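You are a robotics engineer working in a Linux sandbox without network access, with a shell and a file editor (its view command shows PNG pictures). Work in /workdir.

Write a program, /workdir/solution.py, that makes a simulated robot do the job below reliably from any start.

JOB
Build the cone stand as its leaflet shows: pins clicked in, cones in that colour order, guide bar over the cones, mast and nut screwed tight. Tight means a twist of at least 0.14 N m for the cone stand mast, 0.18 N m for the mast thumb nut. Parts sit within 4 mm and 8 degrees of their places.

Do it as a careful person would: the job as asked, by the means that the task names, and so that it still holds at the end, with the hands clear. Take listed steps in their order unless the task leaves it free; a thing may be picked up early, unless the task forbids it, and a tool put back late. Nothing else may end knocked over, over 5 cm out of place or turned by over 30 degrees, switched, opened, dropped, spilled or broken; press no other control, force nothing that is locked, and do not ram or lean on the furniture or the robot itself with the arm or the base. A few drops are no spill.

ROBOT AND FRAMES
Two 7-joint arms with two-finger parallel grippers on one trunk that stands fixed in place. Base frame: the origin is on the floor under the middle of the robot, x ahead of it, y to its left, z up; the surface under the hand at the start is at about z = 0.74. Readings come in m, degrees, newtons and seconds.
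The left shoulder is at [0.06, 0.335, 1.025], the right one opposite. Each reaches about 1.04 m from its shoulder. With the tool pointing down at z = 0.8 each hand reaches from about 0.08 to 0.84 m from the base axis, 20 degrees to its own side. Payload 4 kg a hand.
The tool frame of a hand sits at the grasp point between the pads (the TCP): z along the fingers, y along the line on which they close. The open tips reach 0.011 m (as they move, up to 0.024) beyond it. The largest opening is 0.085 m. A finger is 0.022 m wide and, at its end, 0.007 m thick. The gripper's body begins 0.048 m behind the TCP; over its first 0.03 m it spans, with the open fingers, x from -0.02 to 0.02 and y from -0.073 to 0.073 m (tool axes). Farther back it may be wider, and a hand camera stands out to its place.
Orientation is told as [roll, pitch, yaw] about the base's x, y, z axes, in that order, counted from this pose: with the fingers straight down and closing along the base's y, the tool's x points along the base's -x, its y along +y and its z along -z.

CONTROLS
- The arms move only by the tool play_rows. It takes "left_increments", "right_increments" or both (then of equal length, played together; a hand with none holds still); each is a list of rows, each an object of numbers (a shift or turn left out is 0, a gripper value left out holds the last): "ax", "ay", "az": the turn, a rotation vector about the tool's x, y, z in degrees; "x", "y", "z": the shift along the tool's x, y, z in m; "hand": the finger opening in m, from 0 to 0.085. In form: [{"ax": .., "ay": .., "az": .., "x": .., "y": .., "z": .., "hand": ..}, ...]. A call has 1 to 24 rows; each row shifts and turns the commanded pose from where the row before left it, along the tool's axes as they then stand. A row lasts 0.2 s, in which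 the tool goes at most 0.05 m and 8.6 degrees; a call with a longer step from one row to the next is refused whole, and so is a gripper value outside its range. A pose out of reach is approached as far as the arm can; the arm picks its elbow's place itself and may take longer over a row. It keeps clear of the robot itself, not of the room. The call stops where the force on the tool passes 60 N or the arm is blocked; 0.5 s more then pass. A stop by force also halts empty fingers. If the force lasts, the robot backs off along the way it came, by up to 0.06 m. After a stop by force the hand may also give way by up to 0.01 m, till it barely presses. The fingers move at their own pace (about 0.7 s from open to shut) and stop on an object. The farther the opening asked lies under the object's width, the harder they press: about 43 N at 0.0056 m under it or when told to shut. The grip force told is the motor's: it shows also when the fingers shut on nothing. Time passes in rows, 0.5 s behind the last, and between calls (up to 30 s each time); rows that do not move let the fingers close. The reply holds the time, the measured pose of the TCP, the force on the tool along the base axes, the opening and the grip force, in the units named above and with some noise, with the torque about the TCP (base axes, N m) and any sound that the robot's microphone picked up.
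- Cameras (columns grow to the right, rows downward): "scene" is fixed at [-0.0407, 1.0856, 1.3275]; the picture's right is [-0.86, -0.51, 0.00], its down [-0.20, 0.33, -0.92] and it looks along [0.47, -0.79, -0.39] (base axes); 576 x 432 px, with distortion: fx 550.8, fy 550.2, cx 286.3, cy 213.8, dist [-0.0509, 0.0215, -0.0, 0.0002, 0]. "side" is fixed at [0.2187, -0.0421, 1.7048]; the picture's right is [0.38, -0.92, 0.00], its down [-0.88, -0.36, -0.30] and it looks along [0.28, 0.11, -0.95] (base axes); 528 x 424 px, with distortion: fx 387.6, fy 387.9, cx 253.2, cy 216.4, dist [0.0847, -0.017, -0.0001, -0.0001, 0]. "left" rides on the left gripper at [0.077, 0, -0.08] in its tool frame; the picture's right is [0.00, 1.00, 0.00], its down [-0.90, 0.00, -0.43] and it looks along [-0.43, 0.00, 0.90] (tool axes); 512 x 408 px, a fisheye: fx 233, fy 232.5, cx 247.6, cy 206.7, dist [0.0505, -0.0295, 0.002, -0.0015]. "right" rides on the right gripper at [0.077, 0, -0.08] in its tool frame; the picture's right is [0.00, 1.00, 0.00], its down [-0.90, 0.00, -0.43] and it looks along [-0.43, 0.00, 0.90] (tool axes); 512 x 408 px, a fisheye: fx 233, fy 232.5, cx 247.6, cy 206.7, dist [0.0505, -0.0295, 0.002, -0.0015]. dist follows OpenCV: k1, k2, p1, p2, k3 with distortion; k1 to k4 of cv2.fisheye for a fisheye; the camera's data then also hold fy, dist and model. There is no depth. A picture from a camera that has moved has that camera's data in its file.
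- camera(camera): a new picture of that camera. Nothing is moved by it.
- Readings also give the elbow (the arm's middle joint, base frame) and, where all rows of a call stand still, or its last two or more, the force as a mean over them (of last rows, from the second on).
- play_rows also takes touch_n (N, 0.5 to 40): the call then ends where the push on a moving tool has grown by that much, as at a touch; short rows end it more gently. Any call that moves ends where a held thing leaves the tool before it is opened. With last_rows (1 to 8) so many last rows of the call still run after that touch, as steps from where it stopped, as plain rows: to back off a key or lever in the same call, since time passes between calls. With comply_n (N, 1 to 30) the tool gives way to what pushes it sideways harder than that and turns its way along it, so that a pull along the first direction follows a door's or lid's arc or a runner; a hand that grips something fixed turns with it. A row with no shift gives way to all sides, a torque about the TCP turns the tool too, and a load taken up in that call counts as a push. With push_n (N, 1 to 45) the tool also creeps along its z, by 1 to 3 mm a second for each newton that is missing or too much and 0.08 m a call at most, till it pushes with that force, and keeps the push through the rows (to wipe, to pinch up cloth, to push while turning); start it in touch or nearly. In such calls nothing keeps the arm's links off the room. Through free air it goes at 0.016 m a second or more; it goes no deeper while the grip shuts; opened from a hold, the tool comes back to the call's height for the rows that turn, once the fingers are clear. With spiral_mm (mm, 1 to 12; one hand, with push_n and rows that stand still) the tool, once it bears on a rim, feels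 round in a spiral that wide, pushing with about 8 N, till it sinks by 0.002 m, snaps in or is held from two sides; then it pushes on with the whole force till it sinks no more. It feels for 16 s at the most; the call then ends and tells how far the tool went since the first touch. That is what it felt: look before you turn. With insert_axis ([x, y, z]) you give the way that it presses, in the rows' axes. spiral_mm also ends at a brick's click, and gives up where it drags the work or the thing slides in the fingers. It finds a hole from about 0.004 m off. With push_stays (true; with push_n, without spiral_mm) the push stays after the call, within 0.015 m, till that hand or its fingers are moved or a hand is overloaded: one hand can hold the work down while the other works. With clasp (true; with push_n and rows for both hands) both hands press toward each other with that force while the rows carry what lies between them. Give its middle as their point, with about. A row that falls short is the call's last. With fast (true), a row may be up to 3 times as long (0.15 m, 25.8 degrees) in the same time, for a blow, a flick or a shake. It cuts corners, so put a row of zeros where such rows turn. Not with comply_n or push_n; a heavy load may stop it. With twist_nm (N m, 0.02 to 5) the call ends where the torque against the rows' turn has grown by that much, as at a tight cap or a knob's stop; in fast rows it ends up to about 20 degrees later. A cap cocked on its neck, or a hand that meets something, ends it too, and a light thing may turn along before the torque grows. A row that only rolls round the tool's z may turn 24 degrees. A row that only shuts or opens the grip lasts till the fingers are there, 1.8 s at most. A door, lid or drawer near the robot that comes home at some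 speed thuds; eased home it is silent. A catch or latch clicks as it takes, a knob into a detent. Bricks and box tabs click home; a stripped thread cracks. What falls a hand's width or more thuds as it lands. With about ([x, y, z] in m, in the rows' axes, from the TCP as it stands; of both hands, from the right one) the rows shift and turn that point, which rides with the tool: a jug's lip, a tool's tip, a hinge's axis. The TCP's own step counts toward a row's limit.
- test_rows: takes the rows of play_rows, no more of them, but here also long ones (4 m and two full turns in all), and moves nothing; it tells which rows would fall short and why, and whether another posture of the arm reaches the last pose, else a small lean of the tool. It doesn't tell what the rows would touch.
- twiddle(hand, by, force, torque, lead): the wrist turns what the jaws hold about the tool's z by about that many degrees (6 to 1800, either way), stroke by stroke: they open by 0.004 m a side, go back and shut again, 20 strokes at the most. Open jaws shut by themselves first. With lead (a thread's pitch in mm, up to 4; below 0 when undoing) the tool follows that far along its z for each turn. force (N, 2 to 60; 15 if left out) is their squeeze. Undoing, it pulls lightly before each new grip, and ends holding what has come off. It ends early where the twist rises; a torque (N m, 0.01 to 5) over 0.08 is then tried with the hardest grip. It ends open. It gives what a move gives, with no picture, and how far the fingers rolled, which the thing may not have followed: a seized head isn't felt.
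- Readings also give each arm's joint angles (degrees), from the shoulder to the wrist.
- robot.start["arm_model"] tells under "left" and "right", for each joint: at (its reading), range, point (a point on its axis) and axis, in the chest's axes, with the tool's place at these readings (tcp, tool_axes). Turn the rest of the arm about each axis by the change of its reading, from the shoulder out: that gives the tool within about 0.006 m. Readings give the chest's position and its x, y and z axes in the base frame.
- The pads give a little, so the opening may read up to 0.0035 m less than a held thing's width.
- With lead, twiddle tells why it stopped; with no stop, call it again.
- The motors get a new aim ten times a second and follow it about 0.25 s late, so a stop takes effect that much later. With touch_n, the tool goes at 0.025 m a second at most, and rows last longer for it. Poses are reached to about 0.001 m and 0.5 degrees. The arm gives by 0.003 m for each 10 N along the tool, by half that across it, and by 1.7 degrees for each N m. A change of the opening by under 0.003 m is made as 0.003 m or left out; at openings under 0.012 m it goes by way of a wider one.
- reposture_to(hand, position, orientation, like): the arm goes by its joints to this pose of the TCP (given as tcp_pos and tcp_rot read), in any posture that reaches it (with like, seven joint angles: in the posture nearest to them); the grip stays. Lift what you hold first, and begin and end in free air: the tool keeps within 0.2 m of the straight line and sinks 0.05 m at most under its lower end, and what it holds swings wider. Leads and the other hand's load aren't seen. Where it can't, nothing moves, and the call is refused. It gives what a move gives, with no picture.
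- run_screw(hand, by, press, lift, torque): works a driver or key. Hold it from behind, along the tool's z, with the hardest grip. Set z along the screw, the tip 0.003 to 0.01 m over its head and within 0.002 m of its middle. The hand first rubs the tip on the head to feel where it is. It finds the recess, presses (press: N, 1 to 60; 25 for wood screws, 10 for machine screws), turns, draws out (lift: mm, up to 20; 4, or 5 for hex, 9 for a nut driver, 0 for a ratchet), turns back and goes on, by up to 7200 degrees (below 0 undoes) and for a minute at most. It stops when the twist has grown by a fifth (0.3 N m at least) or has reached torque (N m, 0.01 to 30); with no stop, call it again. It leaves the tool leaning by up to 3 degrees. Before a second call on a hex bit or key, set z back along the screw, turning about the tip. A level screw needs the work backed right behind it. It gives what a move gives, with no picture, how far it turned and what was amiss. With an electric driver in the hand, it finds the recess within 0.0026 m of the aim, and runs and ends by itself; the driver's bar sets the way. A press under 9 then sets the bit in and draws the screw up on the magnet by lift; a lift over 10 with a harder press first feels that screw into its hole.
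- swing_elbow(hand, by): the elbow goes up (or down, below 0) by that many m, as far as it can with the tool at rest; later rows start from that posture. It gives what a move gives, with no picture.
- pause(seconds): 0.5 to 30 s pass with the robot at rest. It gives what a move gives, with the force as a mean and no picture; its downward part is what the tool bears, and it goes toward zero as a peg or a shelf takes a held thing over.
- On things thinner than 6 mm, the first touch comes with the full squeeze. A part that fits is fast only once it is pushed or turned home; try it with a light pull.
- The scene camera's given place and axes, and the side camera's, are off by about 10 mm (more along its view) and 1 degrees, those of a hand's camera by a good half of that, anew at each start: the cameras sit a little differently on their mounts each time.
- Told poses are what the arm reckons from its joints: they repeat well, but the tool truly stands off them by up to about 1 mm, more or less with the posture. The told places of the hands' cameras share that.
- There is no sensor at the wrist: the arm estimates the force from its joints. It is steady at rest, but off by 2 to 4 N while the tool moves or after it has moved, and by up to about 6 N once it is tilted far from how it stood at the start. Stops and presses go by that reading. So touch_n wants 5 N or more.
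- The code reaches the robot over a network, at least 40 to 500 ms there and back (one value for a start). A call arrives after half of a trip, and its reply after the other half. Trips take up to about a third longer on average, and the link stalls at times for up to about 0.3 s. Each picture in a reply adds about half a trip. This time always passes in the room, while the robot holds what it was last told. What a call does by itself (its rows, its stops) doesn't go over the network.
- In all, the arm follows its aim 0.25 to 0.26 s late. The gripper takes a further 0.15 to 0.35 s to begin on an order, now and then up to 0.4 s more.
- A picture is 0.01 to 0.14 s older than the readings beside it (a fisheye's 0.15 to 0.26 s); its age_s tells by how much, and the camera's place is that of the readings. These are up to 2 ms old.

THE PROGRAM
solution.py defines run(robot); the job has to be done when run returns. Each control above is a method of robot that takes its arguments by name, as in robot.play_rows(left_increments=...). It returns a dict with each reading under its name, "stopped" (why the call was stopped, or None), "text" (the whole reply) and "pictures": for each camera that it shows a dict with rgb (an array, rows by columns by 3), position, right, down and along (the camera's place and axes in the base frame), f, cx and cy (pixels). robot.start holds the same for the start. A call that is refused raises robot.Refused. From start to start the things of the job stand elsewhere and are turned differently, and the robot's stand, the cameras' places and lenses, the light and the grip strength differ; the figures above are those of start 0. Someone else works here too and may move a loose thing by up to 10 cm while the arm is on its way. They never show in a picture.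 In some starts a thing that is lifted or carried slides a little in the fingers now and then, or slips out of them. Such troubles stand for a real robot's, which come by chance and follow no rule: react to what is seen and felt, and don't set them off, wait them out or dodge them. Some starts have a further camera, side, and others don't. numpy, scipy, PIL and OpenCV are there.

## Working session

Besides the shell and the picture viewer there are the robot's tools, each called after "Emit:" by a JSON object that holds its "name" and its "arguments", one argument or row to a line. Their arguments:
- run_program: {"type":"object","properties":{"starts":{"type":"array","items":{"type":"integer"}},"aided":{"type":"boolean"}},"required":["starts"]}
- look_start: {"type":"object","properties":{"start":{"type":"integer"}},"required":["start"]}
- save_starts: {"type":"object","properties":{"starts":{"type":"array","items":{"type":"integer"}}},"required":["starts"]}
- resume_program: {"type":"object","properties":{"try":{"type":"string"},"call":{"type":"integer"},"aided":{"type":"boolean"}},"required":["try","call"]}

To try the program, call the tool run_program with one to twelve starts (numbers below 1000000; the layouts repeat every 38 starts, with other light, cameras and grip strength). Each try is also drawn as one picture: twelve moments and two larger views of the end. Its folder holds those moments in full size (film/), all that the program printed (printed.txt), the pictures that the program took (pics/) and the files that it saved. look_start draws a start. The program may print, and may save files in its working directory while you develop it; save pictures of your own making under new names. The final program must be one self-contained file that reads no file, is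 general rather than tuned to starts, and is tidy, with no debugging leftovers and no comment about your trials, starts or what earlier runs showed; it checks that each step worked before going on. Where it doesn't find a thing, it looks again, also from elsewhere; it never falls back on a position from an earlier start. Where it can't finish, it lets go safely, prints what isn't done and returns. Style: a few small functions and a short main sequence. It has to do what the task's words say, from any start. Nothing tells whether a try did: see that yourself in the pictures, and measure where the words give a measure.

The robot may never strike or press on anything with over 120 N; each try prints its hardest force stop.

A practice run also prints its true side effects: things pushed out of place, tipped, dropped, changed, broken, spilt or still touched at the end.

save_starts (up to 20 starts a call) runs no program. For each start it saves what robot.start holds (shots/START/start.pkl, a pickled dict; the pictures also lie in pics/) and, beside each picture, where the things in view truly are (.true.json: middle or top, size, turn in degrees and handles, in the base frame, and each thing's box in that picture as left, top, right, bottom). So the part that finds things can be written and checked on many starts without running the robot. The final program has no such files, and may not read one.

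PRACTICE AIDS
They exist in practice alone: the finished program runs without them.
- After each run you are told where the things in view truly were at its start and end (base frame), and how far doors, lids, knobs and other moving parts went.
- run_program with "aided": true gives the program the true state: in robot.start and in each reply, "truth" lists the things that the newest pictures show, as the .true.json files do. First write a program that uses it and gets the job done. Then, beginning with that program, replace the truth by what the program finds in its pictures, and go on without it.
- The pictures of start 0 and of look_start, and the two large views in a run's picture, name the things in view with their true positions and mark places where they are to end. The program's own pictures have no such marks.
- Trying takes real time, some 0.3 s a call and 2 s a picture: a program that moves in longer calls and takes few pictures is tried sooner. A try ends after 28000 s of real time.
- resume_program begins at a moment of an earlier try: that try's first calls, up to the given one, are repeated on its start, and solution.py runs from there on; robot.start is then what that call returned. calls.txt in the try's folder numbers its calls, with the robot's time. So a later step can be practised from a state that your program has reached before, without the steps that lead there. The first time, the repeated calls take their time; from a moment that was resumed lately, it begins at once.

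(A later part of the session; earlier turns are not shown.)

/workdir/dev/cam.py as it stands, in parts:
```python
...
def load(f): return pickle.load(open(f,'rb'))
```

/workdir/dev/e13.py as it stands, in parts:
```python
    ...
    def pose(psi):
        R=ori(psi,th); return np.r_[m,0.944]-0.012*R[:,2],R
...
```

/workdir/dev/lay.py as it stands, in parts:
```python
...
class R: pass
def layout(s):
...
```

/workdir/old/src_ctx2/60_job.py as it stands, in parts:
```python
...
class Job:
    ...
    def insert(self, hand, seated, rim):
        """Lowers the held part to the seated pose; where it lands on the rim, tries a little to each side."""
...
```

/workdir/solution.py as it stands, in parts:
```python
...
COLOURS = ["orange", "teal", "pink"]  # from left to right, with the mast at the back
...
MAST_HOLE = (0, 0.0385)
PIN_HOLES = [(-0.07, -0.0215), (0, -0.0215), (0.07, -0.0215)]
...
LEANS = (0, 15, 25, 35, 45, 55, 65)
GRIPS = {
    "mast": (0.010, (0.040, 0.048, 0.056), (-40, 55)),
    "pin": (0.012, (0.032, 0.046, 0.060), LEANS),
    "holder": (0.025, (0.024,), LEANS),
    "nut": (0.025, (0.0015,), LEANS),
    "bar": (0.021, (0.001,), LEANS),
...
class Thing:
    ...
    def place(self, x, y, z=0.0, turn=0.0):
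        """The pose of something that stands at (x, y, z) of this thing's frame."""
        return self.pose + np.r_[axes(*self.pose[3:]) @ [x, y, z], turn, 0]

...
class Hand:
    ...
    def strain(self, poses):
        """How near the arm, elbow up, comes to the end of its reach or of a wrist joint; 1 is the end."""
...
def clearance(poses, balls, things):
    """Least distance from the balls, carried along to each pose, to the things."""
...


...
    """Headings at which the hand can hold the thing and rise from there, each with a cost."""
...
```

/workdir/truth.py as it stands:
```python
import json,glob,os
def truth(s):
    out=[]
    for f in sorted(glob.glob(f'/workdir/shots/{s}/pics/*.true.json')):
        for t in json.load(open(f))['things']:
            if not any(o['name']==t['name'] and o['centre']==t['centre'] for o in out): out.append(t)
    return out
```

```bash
        return self.play([row(np.array(shift) @ self.axes) for shift in shifts], **options)

    def lower(self, pose, touch=7):
        """Goes down to the pose till it touches something, and tells how far above it the hand is."""
        stopped = self.move(pose, step=0.005, touch_n=touch)
        left = self.pose[2] - pose[2]
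        if left > 0.0015 and not stopped:
            self.shift(UP[:3] * left)
        return left

    def grip(self, opening):
        if opening > 0:
            self.held = None
        self.play([{"hand": float(opening)}])

    def twisted(self):
        """Whether the wrist has flipped or the elbow has swung far out of the upright plane of the arm."""
        plane = axes(self.bearing(self.pose[:3] - HAND_LENGTH * self.axes[:, 2]))
        return self.joints[5] < 0 or abs((self.reply[self.name + "_elbow"] - self.shoulder) @ plane[:, 1]) > 0.12

    def untwist(self):
        """At the resting pose, brings the arm into its plain posture."""
        aside = -self.side * float(self.bearing(self.rest))
        try:
            self.read(self.robot.reposture_to(hand=self.name, position=(self.rest + PAD * UP)[:3].tolist(),
                                              orientation=[0, 0, 180], like=[aside, 10, 0, 95, 0, 80, -aside]))
        except self.robot.Refused:
            self.read(self.robot.swing_elbow(hand=self.name, by=0.3))


E
cat > src/50_plan.py <<'E'
# ---------------------------------------------------------------- planning

TRAVEL = 0.87  # height of the fingertips over all loose parts
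SLACK = 0.018  # how much wider than a part the jaws open


def clearance(poses, balls, things):
    """Least distance from the balls, carried along to each pose, to the things."""
    centres = poses[..., None, :3] + balls[:, :3] @ np.swapaxes(tool_axes(poses), -1, -2)
    least = np.full(poses.shape[:-1], 0.06)
    for thing in things:
        span = 0.11 + 2 * abs(thing.slabs[:, :4]).max() + thing.height * (abs(thing.pose[4]) > 45)
        near = (centres[..., 2] - balls[:, 3] < thing.top() + 0.06) & (abs(centres[..., :2] - thing.pose[:2]).max(-1) < span)
        distances = np.ones(near.shape)
        distances[near] = thing.distance(centres[near])
        least = np.minimum(least, (distances - balls[:, 3]).min(-1))
    return least


def laden_balls(pose, opening, thing):
    """Balls that fill a hand at this pose and the thing that it carries, if any."""
    load = thing.balls() if thing else np.zeros((0, 4))
    return np.r_[hand_balls(opening), np.c_[(load[:, :3] - pose[:3]) @ tool_axes(pose), load[:, 3]]]


def route(hand, start, goal, balls, things):
    """Poses that lead to the goal, short and well clear of the things; None if there is no way."""
    ends = np.array([start, goal])
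    random = np.random.default_rng(0)
    others = [end + UP * rise for end in ends for rise in (0.02, 0.04, 0.08, 0.13, 0.2)]
    others += [end + np.r_[random.uniform([-0.2, -0.15, 0], [0.06, 0.15, 0.2]) * spread, 0, 0]
               for end in ends for spread in [0.4, 1, 1] * 25]
    others += [np.r_[hand.shoulder[:2] * [1, 0.6] + [ahead, 0], 1.1, end[3], end[4] * share]
               for end in ends for ahead in (0.36, 0.5) for share in (0, 1)]
    others = np.array(others)
    others = others[hand.strain(others) < 1]
    nodes = np.r_[ends, others[clearance(others, balls, things) > 0.01]]
    lengths = np.linalg.norm((nodes[:, None] - nodes) * [1, 1, 1, 0.002, 0.003], axis=-1)
    costs, known = lengths + 0.05, np.zeros(lengths.shape, bool)
    least = min(0.008, clearance(ends, balls, things).min() - 0.002)
    for _ in range(600):
        total, before = dijkstra(costs, indices=0, return_predecessors=True)
        if total[1] > 100:
            break
        path = [1]
        while path[0] != 0:
            path.insert(0, before[path[0]])
        legs = [(a, b) for a, b in zip(path, path[1:]) if not known[a, b]]
        if not legs:
            return nodes[path[1:]]
        for a, b in legs:
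            poses = np.linspace(nodes[a], nodes[b], int(lengths[a, b] / 0.012) + 3)[1:-1]
            clear = clearance(poses, balls, things)
            blocked = clear.min() < least or hand.strain(poses).max() > max(hand.strain(nodes[a]), 1) + 0.01
            costs[a, b] += 1000 * blocked + 0.012 * (np.maximum(0.045 - clear, 0) ** 2).sum() / 0.015 ** 2
            known[a, b] = True
    return None


def pad_corner(lean):
    """How far the lowest corner of a leaning pad lies under the middle of its end."""
    return 0.011 * (np.cos(np.radians(lean)) + abs(np.sin(np.radians(lean))))


def hold_at(width, low, lean, turn=None):
    return Hold(np.array([0, 0, low + pad_corner(lean)]), lean, width, turn)


def hand_pose(pose, hold, heading):
    """Where a hand with this hold and heading is while the part has the given pose."""
    tilt = pose[4] * np.cos(np.radians(pose[3] - heading))
    x, y, z = pose[:3] + axes(heading, tilt) @ hold.offset
    return np.array([x, y, max(z, TABLE + 0.001 + pad_corner(hold.lean + tilt)), heading, hold.lean + tilt])


def over(thing, pose):
    """How far a hand at this pose has to rise to be clear of the thing between its fingers."""
    return thing.top() + pad_corner(pose[4]) + 0.01 - pose[2]


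def rate_headings(hand, thing, hold, rise, things):
    """Headings at which the hand can hold the thing and rise from there, each with a cost."""
    if hold.turn is not None:
        headings = (thing.pose[3] + hold.turn) % 360 + np.array([-360, 0])
    elif abs(thing.pose[4]) > 45:
        headings = thing.pose[3] % 180 + np.array([-360, -180, 0, 180])
    else:
        headings = np.arange(-240, 241, 10.0)
    poses = np.array([hand_pose(thing.pose, hold, heading) for heading in headings])
    rise = max(rise, over(thing, poses[0]))
    columns = poses[:, None] + spaced(0, rise, 0.02)[:, None] * UP
    strain = hand.strain(columns).max(1)
    usable = (strain < 1) & (-47 < poses[:, 4]) & (poses[:, 4] < 70)
    columns, balls = columns[usable], hand_balls(hold.width + SLACK)
    clear = np.minimum(clearance(columns, balls, things), clearance(columns, balls[PAD_BALLS:], [thing]) + 0.01).min(1)
    costs = np.where(clear > 0.004, (np.maximum(0.025 - clear, 0) / 0.008) ** 2 + 1.5 * strain[usable] ** 8, np.inf)
    return headings[usable], costs


def plan_transfer(hands, thing, goal, rise, things, tried=()):
    """The best (cost, hand, hold, heading at the thing) to take a thing to the goal; cost inf if there is none."""
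    others = [other for other in things if other is not thing]
    width, lows, leans = GRIPS[thing.kind]
    plans = [(np.inf, None, None, None)]
    for lean in leans:
        for rank, low in enumerate(lows):
            for hand in hands:
                fixed = ((lean - leans[0]) / 22) ** 2 ** (len(leans) > 2) + 1.5 * rank + 3 * tried.count((hand, lean))
                for turn in (0, 180) if thing.kind == "bar" else (None,):
                    if fixed > plans[0][0]:
                        continue
                    hold = hold_at(width, low, lean, turn)
                    takes, take_costs = rate_headings(hand, thing, hold, 0.04, others)
                    puts, put_costs = rate_headings(hand, Thing(thing.kind, goal), hold, rise, others)
                    costs = fixed + take_costs[:, None] + put_costs + abs(takes[:, None] - puts) / 200
                    if costs.size and costs.min() < plans[0][0]:
                        i, j = np.unravel_index(costs.argmin(), costs.shape)
                        start, end = hand_pose(thing.pose, hold, takes[i]), hand_pose(goal, hold, puts[j])
                        balls = laden_balls(start, width, thing)
                        if route(hand, start + 0.04 * UP, end + rise * UP, balls, others) is not None:
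                            plans.insert(0, (costs.min(), hand, hold, takes[i]))
    return plans[0]


def free_spots(thing, things):
    """Empty places on the table among the kit's parts, the nearest to the base first."""
    parts = [other for other in things if other.kind != "leaflet"]
    hull = cv2.convexHull(np.array([other.pose[:2] for other in parts], np.float32))
    spots = np.array([(x, y, TABLE) for x in np.arange(0.3, 0.9, 0.02) for y in np.arange(-0.5, 0.5, 0.02)
                      if cv2.pointPolygonTest(hull, (x, y), True) > -0.03])
    room = np.min([other.distance(spots + 0.01 * UP[:3]) for other in things if other is not thing], axis=0)
    base = next(other for other in things if other.kind == "base")
    order = np.argsort(np.linalg.norm(spots[:, :2] - base.pose[:2] * [0.75, 1], axis=1) - 3 * np.minimum(room, 0.08))
    return [np.r_[spots[i], thing.pose[3], 0] for i in order if room[i] > 0.045 + 0.06 * (thing.kind == "bar")]


E
cat > src/60_job.py <<'E'
# ---------------------------------------------------------------- the steps

SURVEY = [(0.36, 0.20, 1.07, -10, 20), (0.50, 0.16, 1.07, -90, 15), (0.64, 0.18, 1.07, -10, 25), (0.55, 0.12, 1.07, 75, 15)]


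class Job:
    def __init__(self, robot):
        self.hands = [Hand(robot, "left"), Hand(robot, "right")]
        self.scene = Scene(robot)
        self.tried = []  # the hands and leans taken so far in this step

    def others(self, thing):
        return [other for other in self.scene.things if other is not thing]

    def way(self, hand, goal):
        return route(hand, hand.pose, goal, laden_balls(hand.pose, hand.opening, hand.held), self.others(hand.held))

    def travel(self, hand, goal):
        """Brings a hand to a pose, with the other hand out of the way."""
        for other in self.hands:
            if other is not hand and np.linalg.norm(other.pose[:3] - other.rest[:3]) > 0.05:
                self.park(other)
        if hand.twisted() and not hand.held:
            self.park(hand)
        poses = self.way(hand, goal)
        if poses is None:
            raise Setback(f"the {hand.name} hand finds no clear way")
        hand.go(*poses)

    def park(self, hand):
        aside = np.r_[hand.rest[:3], hand.pose[3:]]
        for goal in (aside, hand.rest)[::1 if hand.twisted() else -1]:
            poses = self.way(hand, goal)
            if poses is not None:
                hand.move(*poses)
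                break
        if np.linalg.norm(hand.pose[:3] - hand.rest[:3]) > 0.1:
            raise Setback(f"the {hand.name} hand can't get out of the way")
        if hand.twisted():
            self.scene.note("UNTWIST", hand.name, hand.joints)
            hand.untwist()
            self.scene.note("   ->", hand.joints, hand.pose)

    def survey(self):
        """Looks over the table from high up with both hands, and finds the kit."""
        for hand in self.hands:
            hand.go(np.r_[hand.pose[:2], 1.08, hand.pose[3:]])
        self.hands[0].go(self.hands[0].rest)
        for hand in self.hands[::-1]:
            for view in SURVEY[::-1] if hand.side > 0 else SURVEY:
                hand.go(np.array(view) * [1, hand.side, 1, hand.side, 1])
                self.scene.look(hand, "survey")
            if hand.side < 0:
                hand.go(hand.rest)
        self.scene.take_stock()

    def calibrate(self):
        """Looks at the base from close by and from all sides, which tells how the cameras truly sit."""
        base = self.scene.find("base")
        for hand in self.hands:
            balls = hand_balls(hand.opening)
            for turn in (120, 40, -40, -120):
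                poses = np.array([np.r_[base.pose[:2] + back * (hand.shoulder[:2] - base.pose[:2]), z,
                                        hand.bearing(base.pose) + turn * hand.side, 0]
                                  for back in np.arange(0, 0.4, 0.04) for z in (0.86, 0.9, 0.94)])
                for pose in poses[(hand.strain(poses) < 0.97) & (clearance(poses, balls, self.scene.things) > 0.03)][:1]:
                    self.travel(hand, pose)
                    self.scene.look(hand, "calibrate")

    def pick(self, hand, thing, hold, heading):
        """Takes the thing and lifts it clear of its seat."""
        self.tried.append((hand, hold.lean))
        pose = hand_pose(thing.pose, hold, heading)
        self.travel(hand, pose + UP * max(over(thing, pose), min(TRAVEL - pose[2], 0.1)))
        hand.grip(hold.width + SLACK)
        self.scene.confirm(hand, thing)
        pose = hand_pose(thing.pose, hold, heading)
        hand.go(pose + UP * over(thing, pose), within=0.001)
        self.scene.confirm(hand, thing)
        if hold.turn is not None or abs(thing.pose[4]) > 45:
            heading += (thing.pose[3] - heading + 90) % 180 - 90
        pose = hand_pose(thing.pose, hold, heading)
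        if hand.lower(pose + UP * 0.001, touch=8) > 0.004:
            raise Setback(f"the fingers met something at the {thing.kind}")
        hand.go(pose, within=0.0008)
        hand.grip(0)
        if not -0.004 < hand.opening - hold.width < 0.003:
            raise Setback(f"the fingers missed the {thing.kind} {hand.opening}")
        hand.take(thing, hold)
        self.scene.look(hand, "gripped")
        hand.move(pose + UP * 0.015, step=0.008)
        hand.go(pose + UP * 0.04)
        self.scene.look(hand, "lifted")

    def fetch(self, thing, goal, rise):
        """Picks the thing up so that it can be taken to the goal, if need be by way of a better place on the table."""
        cost, hand, hold, heading = plan_transfer(self.hands, thing, goal, rise, self.scene.things, self.tried)
        for spot in free_spots(thing, self.scene.things)[:40:4] if cost > 12 and thing.kind not in ("mast", "pin") else []:
            there = plan_transfer(self.hands, thing, spot, 0.06, self.scene.things, self.tried)
            onward = plan_transfer(self.hands, Thing(thing.kind, spot), goal, rise, self.others(thing))
            if there[0] < cost and onward[0] < 10:
                self.scene.note("relay", thing.kind, spot, there[1].name, there[2].lean, there[3])
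                self.pick(there[1], thing, *there[2:])
                self.set_down(there[1], spot)
                cost, hand, hold, heading = plan_transfer(self.hands, thing, goal, rise, self.scene.things)
                break
        if cost == np.inf:
            raise Setback(f"no hand can bring the {thing.kind}")
        self.scene.note("plan", thing.kind, round(cost, 1), hand.name, hold.offset[2].round(3), hold.lean, heading, hand.joints)
        self.pick(hand, thing, hold, heading)
        return hand

    def carry(self, hand, goal, rise):
        """Brings the held thing to so far over the goal, and tells the heading that it took for it."""
        headings, costs = rate_headings(hand, Thing(hand.held.kind, goal), hand.hold, rise, self.others(hand.held))
        for i in np.argsort(costs + abs(headings - hand.pose[3]) / 200)[:4]:
            pose = hand_pose(goal, hand.hold, headings[i]) + UP * rise
            if costs[i] < np.inf and self.way(hand, pose) is not None:
                self.travel(hand, pose)
                return headings[i]
        raise Setback(f"the {hand.name} hand can't bring the {hand.held.kind} to its place")

    def set_down(self, hand, spot):
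        pose = hand_pose(spot, hand.hold, self.carry(hand, spot, 0.06))
        hand.go(pose + UP * 0.015)
        hand.lower(pose - UP * 0.008)
        self.release(hand)

    def release(self, hand):
        thing = hand.held
        hand.grip(hand.hold.width + SLACK)
        hand.go(hand.pose + UP * over(thing, hand.pose))

    def feel_rim(self, hand, seated, rim, aside):
        """Sets the held part down just beside its seat, and tells how much higher than thought the hand is then."""
        beside = seated + np.r_[aside, rim, 0, 0]
        hand.go(beside + UP * 0.008)
        higher = hand.lower(beside - UP * 0.012) - 0.012
        self.scene.note("rim", round(higher * 1000, 1))
        if higher < -0.009:
            raise Setback(f"the {hand.held.kind} doesn't meet its seat")
        return higher

    def find_hole(self, hand, seated, rim):
        """Feels the held stud into its hole in the base."""
        inward = self.scene.find("base").pose[:2] - seated[:2]
        top = seated[2] + rim + self.feel_rim(hand, seated, rim, 0.008 * inward / np.linalg.norm(inward))
        for x, y in ((0, 0), (0.003, 0), (-0.002, 0.003), (-0.002, -0.003)):
            aim = np.r_[seated[:2] + (x, y), top, seated[3:]]
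            hand.shift(UP[:3] * (top + 0.005 - hand.pose[2]))
            hand.go(aim + UP * 0.004, within=0.0008)
            for touch in (7, 10):
                if hand.pose[2] > top - 0.0025:
                    hand.lower(aim - UP * 0.012, touch)
                    self.scene.note("touch", touch, (hand.pose - aim)[:3] * 1000)
            if hand.pose[2] > top - 0.0025:
                top = hand.pose[2]
                hand.play([{}] * 2, push_n=8, spiral_mm=5, insert_axis=(-hand.axes[2]).tolist())
                self.scene.note("spiral", (hand.pose - aim)[:3] * 1000, hand.reply["stopped"])
            if hand.pose[2] < top - 0.0025:
                return
            top = hand.pose[2] + 0.0005
        raise Setback(f"the {hand.held.kind} doesn't find its hole")

    def slip_on(self, hand, seated, rim):
        """Lowers the held part over its post; where it lands on the post, lifts it and tries a little to each side."""
        if rim < 0.01:
            seated = seated + UP * self.feel_rim(hand, seated, rim, 0.006 * axes(seated[3])[:2, 1])
        for number in range(60):
            radius, angle = 0.0007 * np.sqrt(number), 2.4 * number
            aim = seated + np.r_[radius * np.cos(angle), radius * np.sin(angle), 0, 0, 0]
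            if hand.pose[2] < seated[2] + rim + 0.004:
                hand.shift(UP[:3] * (seated[2] + rim + 0.005 - hand.pose[2]))
            hand.go(aim + UP * (rim + 0.005), within=0.0008)
            left = hand.lower(aim - UP * 0.008) - 0.008
            self.scene.note("peck", number, round(left * 1000, 1), hand.force)
            if left < max(rim - 0.008, rim / 2):
                break
        else:
            raise Setback(f"the {hand.held.kind} doesn't find its post")
        for touch in (8, 12):
            if left > 0.002:
                left = hand.lower(aim - UP * 0.009, touch) - 0.009
                self.scene.note("deeper", touch, round(left * 1000, 1), hand.force)
        if left > 0.007:
            raise Setback(f"the {hand.held.kind} doesn't go down on its post")

    def click(self, hand):
        """Presses the held pin straight down till it snaps in."""
        start, pressed = hand.pose.copy(), np.zeros(3)
        for _ in range(22):
            shift = np.r_[start[:2] - hand.pose[:2], -0.003]
            hand.shift(shift, np.zeros(3))
            pressed += shift
            snapped = "snap" in hand.reply["text"]
            if snapped or hand.force[2] > 50 or hand.pose[2] < start[2] - 0.012:
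                break
        self.scene.note("click", snapped, (hand.pose - start)[:3] * 1000, hand.force)
        hand.shift(*[(UP[:3] * (hand.pose[2] - start[2]) - pressed) / 2] * 2)
        if not snapped:
            raise Setback("the pin doesn't click in")

    def fit(self, kind, hole, z, rim):
        """Puts a part of this kind on its seat, z over the table, which it meets so much higher, and lets go."""
        base = self.scene.find("base")
        seat, rise = (*hole, z, -90), rim + 0.014
        hand = next((hand for hand in self.hands if hand.held), None)
        hand = hand or self.fetch(self.scene.find(kind), base.place(*seat), rise)
        thing, heading = hand.held, self.carry(hand, base.place(*seat), rise)
        self.scene.confirm(hand, base)
        self.scene.note("   joints", hand.pose, hand.joints)
        seated = hand_pose(base.place(*seat), hand.hold, heading)
        if kind in ("mast", "pin"):
            self.find_hole(hand, seated, rim)
        else:
            self.slip_on(hand, seated, rim)
        if kind == "pin":
            self.click(hand)
            seat = (*hole, 0.006, -90)
        self.scene.look(hand, "seated")
        thing.seat = base, seat
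        self.release(hand)
        thing.pose = base.place(*seat)
        self.scene.look(hand, "fitted " + kind)

    def plan_strokes(self, thing, width, low):
        """The hand, hold and first and last heading for the longest strokes round an upright part."""
        others = [other for other in self.others(thing) if other.kind != "bar"]
        for lean, least in ((0, 120), (10, 100), (18, 90), (25, 80), (32, 50)):
            for hand in sorted(self.hands, key=lambda hand: np.linalg.norm(hand.shoulder - thing.pose[:3])):
                hold = hold_at(width, low, lean)
                headings, costs = rate_headings(hand, thing, hold, 0, others)
                headings = headings[(costs < 4) & (abs(headings - hand.bearing(thing.pose)) < 145)]
                longest = max(np.split(headings, np.flatnonzero(np.diff(headings) > 10) + 1), key=len)
                if len(longest) and longest[-1] - longest[0] >= least:
                    return hand, hold, longest[-1], longest[0]
        raise Setback(f"no hand can turn the {thing.kind}")

    def screw(self, kind, grip, degrees, pitch, tight):
        """Turns the part, stroke by stroke, till it has gone so many degrees in all; if tight, till its twist stops it."""
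        thing = self.scene.find(kind, fitted=True)
        hand, hold, first, last = self.plan_strokes(thing, *grip)
        self.scene.note("strokes", hand.name, hold.lean, first, last, hand.joints)
        middle = hand_pose(thing.pose, hold, (first + last) / 2)
        self.travel(hand, middle + UP * over(thing, middle))
        hand.grip(hold.width + 0.012)
        self.scene.confirm(hand, self.scene.find("base"))
        if hand.lower(hand_pose(thing.pose, hold, middle[3])) > 0.004:
            raise Setback(f"the fingers met something at the {kind}")
        stops = 0
        while (stops < 2 and thing.turned < degrees + 900) if tight else thing.turned < degrees - 10:
            start = hand_pose(thing.pose, hold, first) - UP * pitch * min(thing.turned, degrees) / 360
            hand.go(start, within=0.001)
            hand.grip(0)
            if abs(hand.opening - hold.width) > 0.004:
                raise Setback(f"the fingers missed the {kind} {hand.opening}")
            ending = tight and thing.turned > degrees - 60
            sweep = min(first - last, max(degrees - 50 - thing.turned, 60) if tight else degrees - thing.turned)
            count = int(sweep / (5 if ending else 8.4 if hold.lean else 20)) + 1
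            stopped = hand.play([row(turn=-sweep / count * tool_axes(start)[2])] * count, about=[0, 0, PAD], twist_nm=0.3)
            done = first - hand.pose[3]
            thing.turned += done
            self.scene.note("  stroke", round(thing.turned), round(done), hand.opening, hand.reply[hand.name + "_grasp_force"], hand.reply[hand.name + "_torque"], bool(stopped), "crack" in hand.reply["text"], hand.joints)
            stops = stops + 1 if stopped and thing.turned > degrees else 0
            hand.grip(hold.width + 0.012)
            if not hold.lean and done > 20:
                hand.play([row(turn=[0, 0, -done / count])] * count)
        hand.go(np.r_[hand.pose[:3], middle[3:]])
        hand.go(hand.pose + UP * over(thing, hand.pose))
        self.scene.look(hand, "stroke")
        if tight and stops < 2:
            raise Setback(f"the {kind} doesn't get tight")

    def square_bar(self):
        """Shuts the jaws round the bar's stem where it should lie, which turns it over the cones."""
        bar = self.scene.find("bar", fitted=True)
        options = []
        for hand in self.hands:
            for lean in LEANS[:4]:
                for turn, ahead in ((0, 0.033), (180, -0.033)):
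                    hold = Hold(np.array([ahead, 0, 0.001 + pad_corner(lean)]), lean, 0.012, turn)
                    headings, costs = rate_headings(hand, bar, hold, 0.035, self.others(bar))
                    options += [(cost + (lean / 22) ** 2, hand, hand_pose(bar.pose, hold, heading))
                                for heading, cost in zip(headings, costs) if cost < np.inf]
        if not options:
            raise Setback("no hand can reach the guide bar")
        _, hand, pose = min(options, key=lambda option: option[0])
        self.scene.note("square", hand.name, pose)
        self.travel(hand, pose + UP * 0.035)
        hand.grip(0.045)
        self.scene.look(hand, "square")
        if hand.lower(pose) > 0.004:
            raise Setback("the fingers met something at the guide bar")
        hand.go(pose, within=0.0006)
        hand.grip(0)
        hand.grip(0.03)
        hand.go(pose + UP * 0.035)
        self.scene.look(hand, "squared")

    def recover(self):
        """After a setback, gets the hands clear of the work and finds what was lost."""
        for hand in self.hands:
            if hand.pose[2] < 1.02:
                if not hand.held:
                    hand.grip(min(max(hand.opening + 0.01, 0.045), 0.085))
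                hand.move(hand.pose + UP * 0.03, step=0.01)
                self.scene.recover(hand)

    def attempt(self, step, *args):
        self.tried = []
        for _ in range(5):
            try:
                return step(*args)
            except Setback as setback:
                self.scene.note("SETBACK", setback, [hand.joints for hand in self.hands])
                if "moved" not in str(setback):
                    self.recover()
        raise Setback("gave up")


def run(robot):
    job = Job(robot)
    try:
        job.survey()
        job.calibrate()
        job.attempt(job.fit, "mast", MAST_HOLE, 0.011, 0.005)
        job.attempt(job.screw, "mast", COLLAR, 1450, 0.00125, True)
        for hole in PIN_HOLES:
            job.attempt(job.fit, "pin", hole, 0.0125, 0.0035)
        for hole in PIN_HOLES:
            job.attempt(job.fit, "holder", hole, 0.016, 0.070)
        for colour, hole in zip(COLOURS, PIN_HOLES):
            job.attempt(job.fit, colour, hole, 0.021, 0.065)
        job.attempt(job.fit, "bar", MAST_HOLE, 0.206, 0.026)
        job.attempt(job.fit, "nut", MAST_HOLE, 0.224, 0.008)
        job.attempt(job.screw, "nut", (0.025, 0.0015), 2040, 0.001, False)
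        job.attempt(job.square_bar)
        job.attempt(job.screw, "nut", (0.025, 0.0015), 2190, 0.001, True)
        for hand in job.hands:
            job.park(hand)
    except Setback as setback:
        print("not done:", setback)
E
sed -i 's/        self.seat = None  # the thing that it sits in, and its place there/&\n        self.lost, self.turned = False, 0/' src/20_things.py
cat > src/40_truth.py <<'E'
# ---- aided stand-in for the eyes
import pickle
NAMES={'cone stand base':'base','cone stand mast':'mast','spool pin':'pin','cone holder':'holder','hemming thread cone':'cone','thread guide bar':'bar','mast thumb nut':'nut','pin block':'block','cone stand leaflet':'leaflet'}
def true_pose(t):
    k=NAMES[t['name']]; p=np.array([*t['centre'][:2],t['foot_top_z'][0],t['yaw'],0],float)
    if k=='bar': p[:3]+=axes(p[3])@[0,0.0288,0]; p[3]-=90
    if k=='block': p[3]+=90
    if k=='leaflet': p[3]+=90; p[:3]+=axes(p[3])@[-0.0965,0,0]
    return k,p
def _project(pic,P):
    d=P-pic['position']; x,y,z=d@pic['right'],d@pic['down'],d@pic['along']; k=pic['dist']
    r=np.hypot(x,y); t=np.arctan2(r,z); s=t*(1+k[0]*t**2+k[1]*t**4+k[2]*t**6+k[3]*t**8)/r
    return pic['f']*x*s+pic['cx'],pic['fy']*y*s+pic['cy']
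def _k(th): return 'cone' if th.kind in COLOURS else th.kind
class Scene:
    def __init__(s,robot):
        s.robot=robot; s.things=[]; s.n=0; s.log=open('log.txt','w'); s.seen=[]; s.t=0
        np.set_printoptions(suppress=True,precision=3,linewidth=200)
    def note(s,*a): print(f'[{s.t:.0f}]',*a,file=s.log,flush=True)
    def look(s,hand,label):
        hand.play([{}])
        r=s.robot.camera(camera=hand.name); pic=r['pictures'][hand.name]; s.t=hand.reply['time']
        pickle.dump(dict(pic=pic,hand=hand.name,tcp=hand.tcp,axes=hand.axes,pose=hand.pose,w=hand.opening,truth=r['truth'],label=label,held=s.things.index(hand.held) if hand.held else None,hold=tuple(hand.hold or ()),things=[(t.kind,t.pose.copy(),t.seat[0].kind if t.seat else None) for t in s.things]),open(f'v{s.n:03d}.pkl','wb')); s.n+=1
        s.truth=[t for t in r['truth'] if t['name'] in NAMES]
        if label=='survey': s.seen.append((pic,s.truth))
        if hand.held:
            c=[t for t in s.truth if NAMES[t['name']]==_k(hand.held)]
            if c:
                t=min(c,key=lambda t:np.linalg.norm(np.array(t['centre'])-hand.pose[:3]))
                s.note(f'v{s.n-1} {label} {hand.held.kind}: hand',np.round((np.array(t['centre'])-hand.pose[:3])@axes(hand.pose[3])*1000,1),'tilt',t['tilt'],'yaw',round(t['yaw']-hand.pose[3])%360,'w',hand.opening)
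        elif label.startswith(('fitted','stroke','square','recover')):
            s.note(f'v{s.n-1}',label,' '.join(f"{NAMES[t['name']]}({t['centre'][0]},{t['centre'][1]},{t['foot_top_z'][0]} y{t['yaw']:.0f} t{t['tilt']})" for t in s.truth if (np.hypot(*(t['centre'][:2]-hand.pose[:2]))<0.05 or 'base' in t['name'] or (t['tilt']>5 and 'leaf' not in t['name']))))
    def take_stock(s):
        all_=[]
        for pic,T in s.seen:
            for t in T:
                k,p=true_pose(t); o=[a for a in all_ if a[0]==k and np.linalg.norm(a[1][:2]-p[:2])<0.02]
                if not o: all_.append([k,p,[]]); o=all_[-1:]
                u,v=_project(pic,p[:3]+[0,0,0.06])
                if 5<u<500 and 5<v<400: o[0][2].append(pic['rgb'][int(v),int(u)].astype(float))
        cones=[a for a in all_ if a[0]=='cone']
        for a in cones:
            c=[x/(x.sum()+1) for x in a[2]]; c.sort(key=lambda x:-np.ptp(x)); a.append(np.median(c[:3],0))
        teal=min(cones,key=lambda a:a[3][0]); teal[0]='teal'; rest=sorted([a for a in cones if a is not teal],key=lambda a:a[3][2]); rest[0][0]='orange'; rest[1][0]='pink'
        s.things=[Thing(a[0],a[1]) for a in all_]
        s.note([(t.kind,t.pose.round(3).tolist()) for t in s.things])
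    def find(s,kind,fitted=False):
        c=[t for t in s.things if t.kind==kind and bool(t.seat)==fitted]
        base=[t for t in s.things if t.kind=='base'][0]
        return min(c,key=lambda t:np.linalg.norm(t.pose[:2]-base.pose[:2]*[0.6,1]))
    def update(s,hand,thing):
        moved=False
        for th in s.things:
            if th is hand.held or th.seat or th.kind=='leaflet': continue
            c=[(true_pose(t)[1],t) for t in s.truth if NAMES[t['name']]==_k(th)]
            c=[(p,t) for p,t in c if not any(o is not th and _k(o)==_k(th) and np.linalg.norm(o.pose[:2]-p[:2])<0.008 for o in s.things) and p[2]<0.775]
            if not c: continue
            p,t=min(c,key=lambda a:np.linalg.norm(a[0][:2]-th.pose[:2])); d=np.linalg.norm(p[:2]-th.pose[:2])
            if d>0.003 and (th is thing or th.lost or d<0.11): s.note('MOVED',th.kind,th.pose,p,'tilt',t['tilt'],'hand',hand.pose,'target',thing and thing.kind); moved|=d>0.006
            if th is thing or th.lost or d<0.11: th.pose=p; th.lost=False
            if t['tilt']>15 and th is thing: raise Setback(f'{th.kind} lies')
        for th in s.things:
            if th.seat: th.pose=th.seat[0].place(*th.seat[1])
        return moved
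    def recover(s,hand): s.look(hand,'recover'); s.update(hand,None)
    def confirm(s,hand,thing):
        s.look(hand,'confirm '+thing.kind)
        if s.update(hand,thing) and not hand.held and thing.kind!='base': raise Setback('something was moved')


E
cat > build.sh <<'E'
cd /workdir; cat src/10_head.py src/20_things.py src/30_hand.py src/${1:-40_truth}.py src/50_plan.py src/60_job.py > solution.py
E
sh build.sh; cat > dev/lay.py <<'E'
import sys,time,pickle; sys.path.insert(0,'/workdir')
from solution import *
from truth import truth
class R: pass
def layout(s):
    T=[Thing(k if k!='cone' else 'teal',p) for k,p in (true_pose(t) for t in truth(s) if t['name'] in NAMES)]
    for t,c in zip([t for t in T if t.kind=='teal'],COLOURS): t.kind=c
    m=[t for t in T if t.kind=='mast'][0]
    if not any(t.kind=='block' for t in T):
        b=Thing('block',m.pose*[1,1,0,1,1]+[0,0,.74,90,0]); b.pose=b.place(-0.07,0); T.append(b)
    if not any(t.kind=='leaflet' for t in T):
        base=[t for t in T if t.kind=='base'][0]
        x=max(m.pose[0]+0.025,max(base.place(a*.1,b*.055)[0] for a in(-1,1) for b in(-1,1)))+0.02
        T.append(Thing('leaflet',[x,m.pose[1]+0.1,.74,0,0]))
    return T
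E
cat > dev/plantest.py <<'E'
import sys; sys.path.insert(0,'/workdir/dev')
from lay import *
for s in map(int,sys.argv[1:]):
    r=R(); r.start=pickle.load(open(f'/workdir/shots/{s}/start.pkl','rb'))
    hands=[Hand(r,'left'),Hand(r,'right')]
    T=layout(s); base=[t for t in T if t.kind=='base'][0]; out=[]; t0=time.time()
    seq=[('mast',MAST_HOLE,.011,.005)]+[('pin',h,.01,.006) for h in PIN_HOLES]+[('holder',h,.016,.07) for h in PIN_HOLES]+[(c,h,.02,.066) for c,h in zip(COLOURS,PIN_HOLES)]+[('bar',MAST_HOLE,.206,.026),('nut',MAST_HOLE,.224,.008)]
    for k,h,z,rim in seq:
        c=[t for t in T if t.kind==k and not t.seat]
        if not c: out.append(k+'?'); continue
        th=min(c,key=lambda t:np.linalg.norm(t.pose[:2]-base.pose[:2]*[0.6,1])); goal=base.place(*h,z,-90)
        p=plan_transfer(hands,th,goal,rim+0.014,T); tag=''
        if p[0]>12 and k not in('mast','pin'):
            tag='R-'
            for spot in free_spots(th,T)[:40:4]:
                a=plan_transfer(hands,th,spot,.06,T); b=plan_transfer(hands,Thing(k,spot),goal,rim+.014,[t for t in T if t is not th])
                if a[0]<p[0] and b[0]<10: tag=f'R{a[0]:.0f}+{b[0]:.0f}'; break
        out.append(k[0]+':'+tag+('INF' if p[0]==np.inf else f'{p[1].name[0]}{p[2].lean}/{p[0]:.0f}'))
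        th.pose=goal; th.seat=True
        if k in('mast','nut'):
            j=Job.__new__(Job); j.hands=hands; j.scene=R(); j.scene.things=T
            try: hand,hold,a,b=j.plan_strokes(th,*(COLLAR if k=='mast' else (.025,.0015))); out.append(f'[{hold.lean}:{a-b:.0f}]')
            except Setback: out.append('[NO]')
    print(s,' '.join(out),f'{time.time()-t0:.0f}s',flush=True)
E
(python dev/plantest.py $(seq 0 2 37) > tmp/p0.txt 2>&1 & python dev/plantest.py $(seq 1 2 37) > tmp/p1.txt 2>&1; wait); cat tmp/p0.txt tmp/p1.txt | sort -n | grep -E "INF|NO|R|rror|/1[0-9]|File"; head -2 tmp/p0.txt
```

```text
Still running in the background as job /tmp/bash_jobs.1000/16d83699cc19 (pid 3748).
```

```bash
cd /workdir; cat tmp/p0.txt tmp/p1.txt | sort -n | cut -c1-200
```

```text
0 m:l-40/3 [0:280] p:INF p:l25/2 p:l15/1 h:l25/4 h:l25/3 h:l0/1 o:l25/2 t:r65/11 p:l0/0 b:l15/5 n:l15/2 [0:280] 164s
1 m:l-40/1 [0:280] p:l0/0 p:l25/2 p:l0/0 h:l0/1 h:l25/3 h:r15/2 o:R0+0INF t:l15/1 p:l0/0 b:l0/5 n:l15/2 [0:280] 56s
2 m:l-40/6 [18:120] p:l0/0 p:l25/2 p:l0/1 h:l0/1 h:l25/3 h:l25/3 o:l45/5 t:l15/1 p:l15/0 b:l15/6 n:l15/2 [18:120] 19s
3 m:r-40/4 [0:280] p:l0/1 p:r25/2 p:r15/1 h:l0/1 h:r25/3 h:r15/2 o:r15/1 t:r15/1 p:r15/1 b:l0/4 n:l0/2 [0:280] 25s
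4 m:l-40/4 [0:280] p:l0/0 p:l25/2 p:l0/0 h:l0/1 h:l25/3 h:l15/3 o:l15/1 t:l15/1 p:l0/0 b:l15/4 n:l15/2 [0:280] 17s
5 m:l-40/2 [0:280] p:l0/1 p:INF p:r35/3 h:l0/2 h:l25/3 h:l25/4 o:l15/1 t:l45/6 p:l0/0 b:l0/4 n:l0/1 [0:280] 142s
6 m:l-40/5 [0:280] p:l15/1 p:r25/5 p:l15/3 h:r15/2 h:r35/5 h:l45/6 o:l15/1 t:r35/4 p:l25/2 b:l15/4 n:l15/2 [0:280] 42s
7 m:l-40/1 [0:280] p:l0/0 p:l25/2 p:l0/1 h:r0/2 h:l25/3 h:r25/4 o:l0/0 t:l15/1 p:r25/2 b:l0/4 n:l0/1 [0:280] 20s
8 m:l-40/3 [0:280] p:l0/0 p:l25/2 p:l0/0 h:l0/1 h:l25/3 h:l15/3 o:l0/0 t:l15/1 p:l0/0 b:l0/4 n:R-INF [0:280] 15s
9 m:l-40/3 [0:280] p:l0/0 p:l25/2 p:l0/1 h:l15/2 h:r25/3 h:r15/2 o:l0/0 t:r25/1 p:l0/0 b:l0/5 n:l0/1 [0:280] 24s
10 m:l-40/1 [0:280] p:l0/0 p:l25/2 p:l0/0 h:l0/1 h:l25/3 h:r15/2 o:r25/2 t:l15/0 p:l15/1 b:l15/4 n:l0/4 [0:280] 25s
11 m:l-40/4 [18:100] p:l0/1 p:l25/2 p:l15/1 h:l0/2 h:l25/3 h:l25/3 o:l15/1 t:r35/4 p:l15/1 b:R-INF n:l25/3 [18:90] 15s
12 m:l-40/3 [0:280] p:l0/0 p:l25/2 p:l0/0 h:l0/1 h:l25/3 h:l15/3 o:l0/0 t:r25/2 p:l0/0 b:l0/4 n:l0/1 [0:280] 17s
13 m:l-40/2 [0:280] p:l0/0 p:l25/2 p:l0/0 h:l0/1 h:l25/3 h:l15/2 o:l0/0 t:l15/1 p:l0/0 b:l0/4 n:l15/2 [0:280] 15s
14 m:l-40/4 [18:100] p:l0/0 p:l25/2 p:l15/1 h:l0/2 h:l25/3 h:r25/3 o:l15/1 t:l15/1 p:l15/1 b:R0+5INF n:l15/7 [18:100] 22s
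16 m:l-40/3 [0:280] p:l0/0 p:l25/2 p:r0/0 h:l15/2 h:R-INF h:r15/2 o:r15/1 t:r15/1 p:l0/0 b:l0/4 n:l0/2 [0:280] 58s
18 m:r-40/4 [18:130] p:l0/0 p:l25/2 p:r15/1 h:l0/1 h:l25/3 h:r15/2 o:l15/1 t:r25/1 p:l15/0 b:r45/8 n:l15/2 [18:130] 18s
20 m:l-40/4 [25:90] p:l15/1 p:l25/2 p:l15/1 h:l15/2 h:l25/3 h:l15/2 o:l15/1 t:l15/1 p:l25/1 b:l15/6 n:l25/3 [25:90] 21s
22 m:r-40/2 [0:280] p:l0/0 p:l25/2 p:r15/1 h:l0/1 h:l25/3 h:r15/2 o:l15/1 t:l25/1 p:l15/1 b:l15/5 n:l15/2 [0:280] 24s
```

```bash
cd /workdir; kill -- -$(cat /tmp/bash_jobs.1000/16d83699cc19/pid); cat > dev/p3.py <<'E'
import sys; sys.path.insert(0,'/workdir/dev')
from lay import *
import solution as S
s=int(sys.argv[1]); N=int(sys.argv[2])
r=R(); r.start=pickle.load(open(f'/workdir/shots/{s}/start.pkl','rb'))
hands=[Hand(r,'left'),Hand(r,'right')]
T=layout(s); base=[t for t in T if t.kind=='base'][0]
seq=[('mast',MAST_HOLE,.011,.005)]+[('pin',h,.01,.006) for h in PIN_HOLES]+[('holder',h,.016,.07) for h in PIN_HOLES]+[(c,h,.02,.066) for c,h in zip(COLOURS,PIN_HOLES)]+[('bar',MAST_HOLE,.206,.026),('nut',MAST_HOLE,.224,.008)]
old=S.route; cnt=[0]
def rt(hand,a,b,balls,things):
    t=time.time(); x=old(hand,a,b,balls,things); cnt[0]+=1
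    if x is None:
        print('  route',hand.name,a.round(3),b.round(3),clearance(np.array([a,b]),balls,things).round(3),hand.strain(np.array([a,b])).round(2),round(time.time()-t,1),'line strain',hand.strain(np.linspace(a,b,9)).round(2))
        if cnt[0]>2: sys.exit()
    return x
S.route=rt
for n,(k,h,z,rim) in enumerate(seq):
    th=min([t for t in T if t.kind==k and not t.seat],key=lambda t:np.linalg.norm(t.pose[:2]-base.pose[:2]*[0.6,1])); goal=base.place(*h,z,-90)
    if n==N:
        print(s,k,th.pose.round(3),goal.round(3)); others=[t for t in T if t is not th]
        p=plan_transfer(hands,th,goal,rim+.014,T); print(p[0])
        for lean in LEANS:
            for hand in hands:
                hold=hold_at(GRIPS[k][0],GRIPS[k][1][0],lean,0 if k=='bar' else None); o=[]
                for hold in [hold]+([hold._replace(turn=180)] if k=='bar' else []):
                  for t,rise in ((th,.04),(Thing(k,goal),rim+.014)):
                    a,c=rate_headings(hand,t,hold,rise,others); o.append(f'{len(a)}/{c.min():.0f}@{a[c.argmin()]:.0f}' if len(a) else '-')
                print(lean,hand.name[0],*o,end=' | ')
        print(); break
    th.pose=goal; th.seat=True
E
python dev/p3.py 0 1; python dev/p3.py 5 2; python dev/p3.py 8 11; python dev/p3.py 11 10; python dev/p3.py 16 5;  python dev/p3.py 1 7
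```

```text
0 pin [ 5.85e-01  7.50e-02  7.56e-01 -8.60e+01  0.00e+00] [ 0.712  0.255  0.75  83.     0.   ]
  route left [  0.585   0.075   0.839 -10.      0.   ] [  0.712   0.255   0.813 -30.      0.   ] [0.027 0.021] [0.47 0.77] 3.8 line strain [0.47 0.49 0.52 0.55 0.58 0.62 0.67 0.72 0.77]
  route left [  0.585   0.075   0.853 -10.      0.   ] [  0.712   0.255   0.827 -10.      0.   ] [0.029 0.021] [0.49 0.78] 3.8 line strain [0.49 0.51 0.53 0.56 0.59 0.63 0.68 0.73 0.78]
  route left [  0.585   0.075   0.867 -10.      0.   ] [  0.712   0.255   0.841 -10.      0.   ] [0.033 0.021] [0.51 0.79] 3.9 line strain [0.51 0.52 0.55 0.58 0.61 0.65 0.69 0.74 0.79]
5 pin [ 5.81e-01 -1.10e-02  7.56e-01 -8.90e+01  0.00e+00] [ 0.649  0.183  0.75  29.     0.   ]
  route left [  0.581  -0.011   0.839 -10.      0.   ] [  0.649   0.183   0.813 -20.      0.   ] [0.027 0.01 ] [0.65 0.55] 4.1 line strain [0.65 0.62 0.6  0.58 0.56 0.55 0.55 0.54 0.55]
  route left [  0.581  -0.011   0.853 -10.      0.   ] [  0.649   0.183   0.827 -20.      0.   ] [0.029 0.01 ] [0.67 0.56] 4.0 line strain [0.67 0.64 0.61 0.59 0.57 0.56 0.56 0.56 0.56]
  route left [ 5.81e-01 -1.10e-02  8.67e-01 -2.00e+01  0.00e+00] [  0.649   0.183   0.841 -20.      0.   ] [0.033 0.014] [0.68 0.58] 3.9 line strain [0.68 0.65 0.63 0.61 0.59 0.58 0.57 0.57 0.58]
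8 nut [7.39e-01 1.69e-01 7.40e-01 1.78e+02 0.00e+00] [   0.678    0.301    0.964 -181.       0.   ]
inf
0 l 33/inf@-170 33/2@0 | 0 r - - | 15 l 19/inf@-100 22/1@0 | 15 r - - | 25 l 18/inf@-100 20/1@-30 | 25 r 2/inf@30 - | 35 l 14/inf@-100 20/1@-40 | 35 r 8/inf@0 - | 45 l 13/inf@-90 17/1@30 | 45 r 7/inf@-10 4/2@40 | 55 l 11/inf@-90 17/1@50 | 55 r 8/inf@-10 6/1@30 | 65 l 10/inf@-90 15/1@50 | 65 r 6/inf@-10 6/1@20 | 
11 bar [ 0.536  0.262  0.74  -3.     0.   ] [   0.767    0.226    0.946 -172.       0.   ]
inf
0 l 1/0@-3 - - - | 0 r - - - - | 15 l - - - 1/4@8 | 15 r - - - - | 25 l - - - 1/3@8 | 25 r 1/1@-3 - - - | 35 l - - - 1/3@8 | 35 r 1/0@-3 - - - | 45 l - - - 1/4@8 | 45 r 1/0@-3 - - - | 55 l - - - 1/4@8 | 55 r 1/0@-3 - - 1/4@8 | 65 l - - - - | 65 r 1/0@-3 - - 1/3@8 | 
16 holder [ 0.708 -0.102  0.74  15.     0.   ] [ 5.69e-01  1.26e-01  7.56e-01 -1.82e+02  0.00e+00]
inf
0 l - 33/4@-130 | 0 r 33/inf@-140 33/5@130 | 15 l 6/inf@-60 32/6@-40 | 15 r 21/inf@-80 19/7@-40 | 25 l 11/inf@-80 27/2@60 | 25 r 19/inf@-70 18/2@60 | 35 l 10/inf@-90 24/2@-80 | 35 r 15/inf@-70 14/3@80 | 45 l 9/inf@-90 20/7@10 | 45 r 14/inf@-60 14/2@0 | 55 l 9/inf@-90 15/inf@-130 | 55 r 12/inf@-60 12/2@0 | 65 l 9/inf@-90 11/inf@-120 | 65 r 12/inf@-60 11/2@-10 | 
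1 orange [ 0.724 -0.173  0.74  86.     0.   ] [   0.644    0.245    0.76  -192.       0.   ]
  route left [  0.724  -0.173   0.883 -50.     35.   ] [  0.644   0.245   0.943 -50.     35.   ] [ 0.029 -0.003] [0.78 0.52] 4.9 line strain [0.78 0.62 0.67 0.69 0.68 0.65 0.6  0.53 0.52]
  route right [ 0.724 -0.173  0.883 50.    35.   ] [ 0.644  0.245  0.943 30.    35.   ] [ 0.029 -0.003] [0.55 0.79] 5.0 line strain [0.55 0.65 0.74 0.8  0.81 0.78 0.69 0.64 0.79]
  route left [  0.724  -0.173   0.884 -70.     45.   ] [  0.644   0.245   0.944 -70.     45.   ] [ 0.029 -0.003] [0.75 0.68] 5.1 line strain [0.75 0.61 0.54 0.57 0.61 0.63 0.65 0.67 0.68]
```

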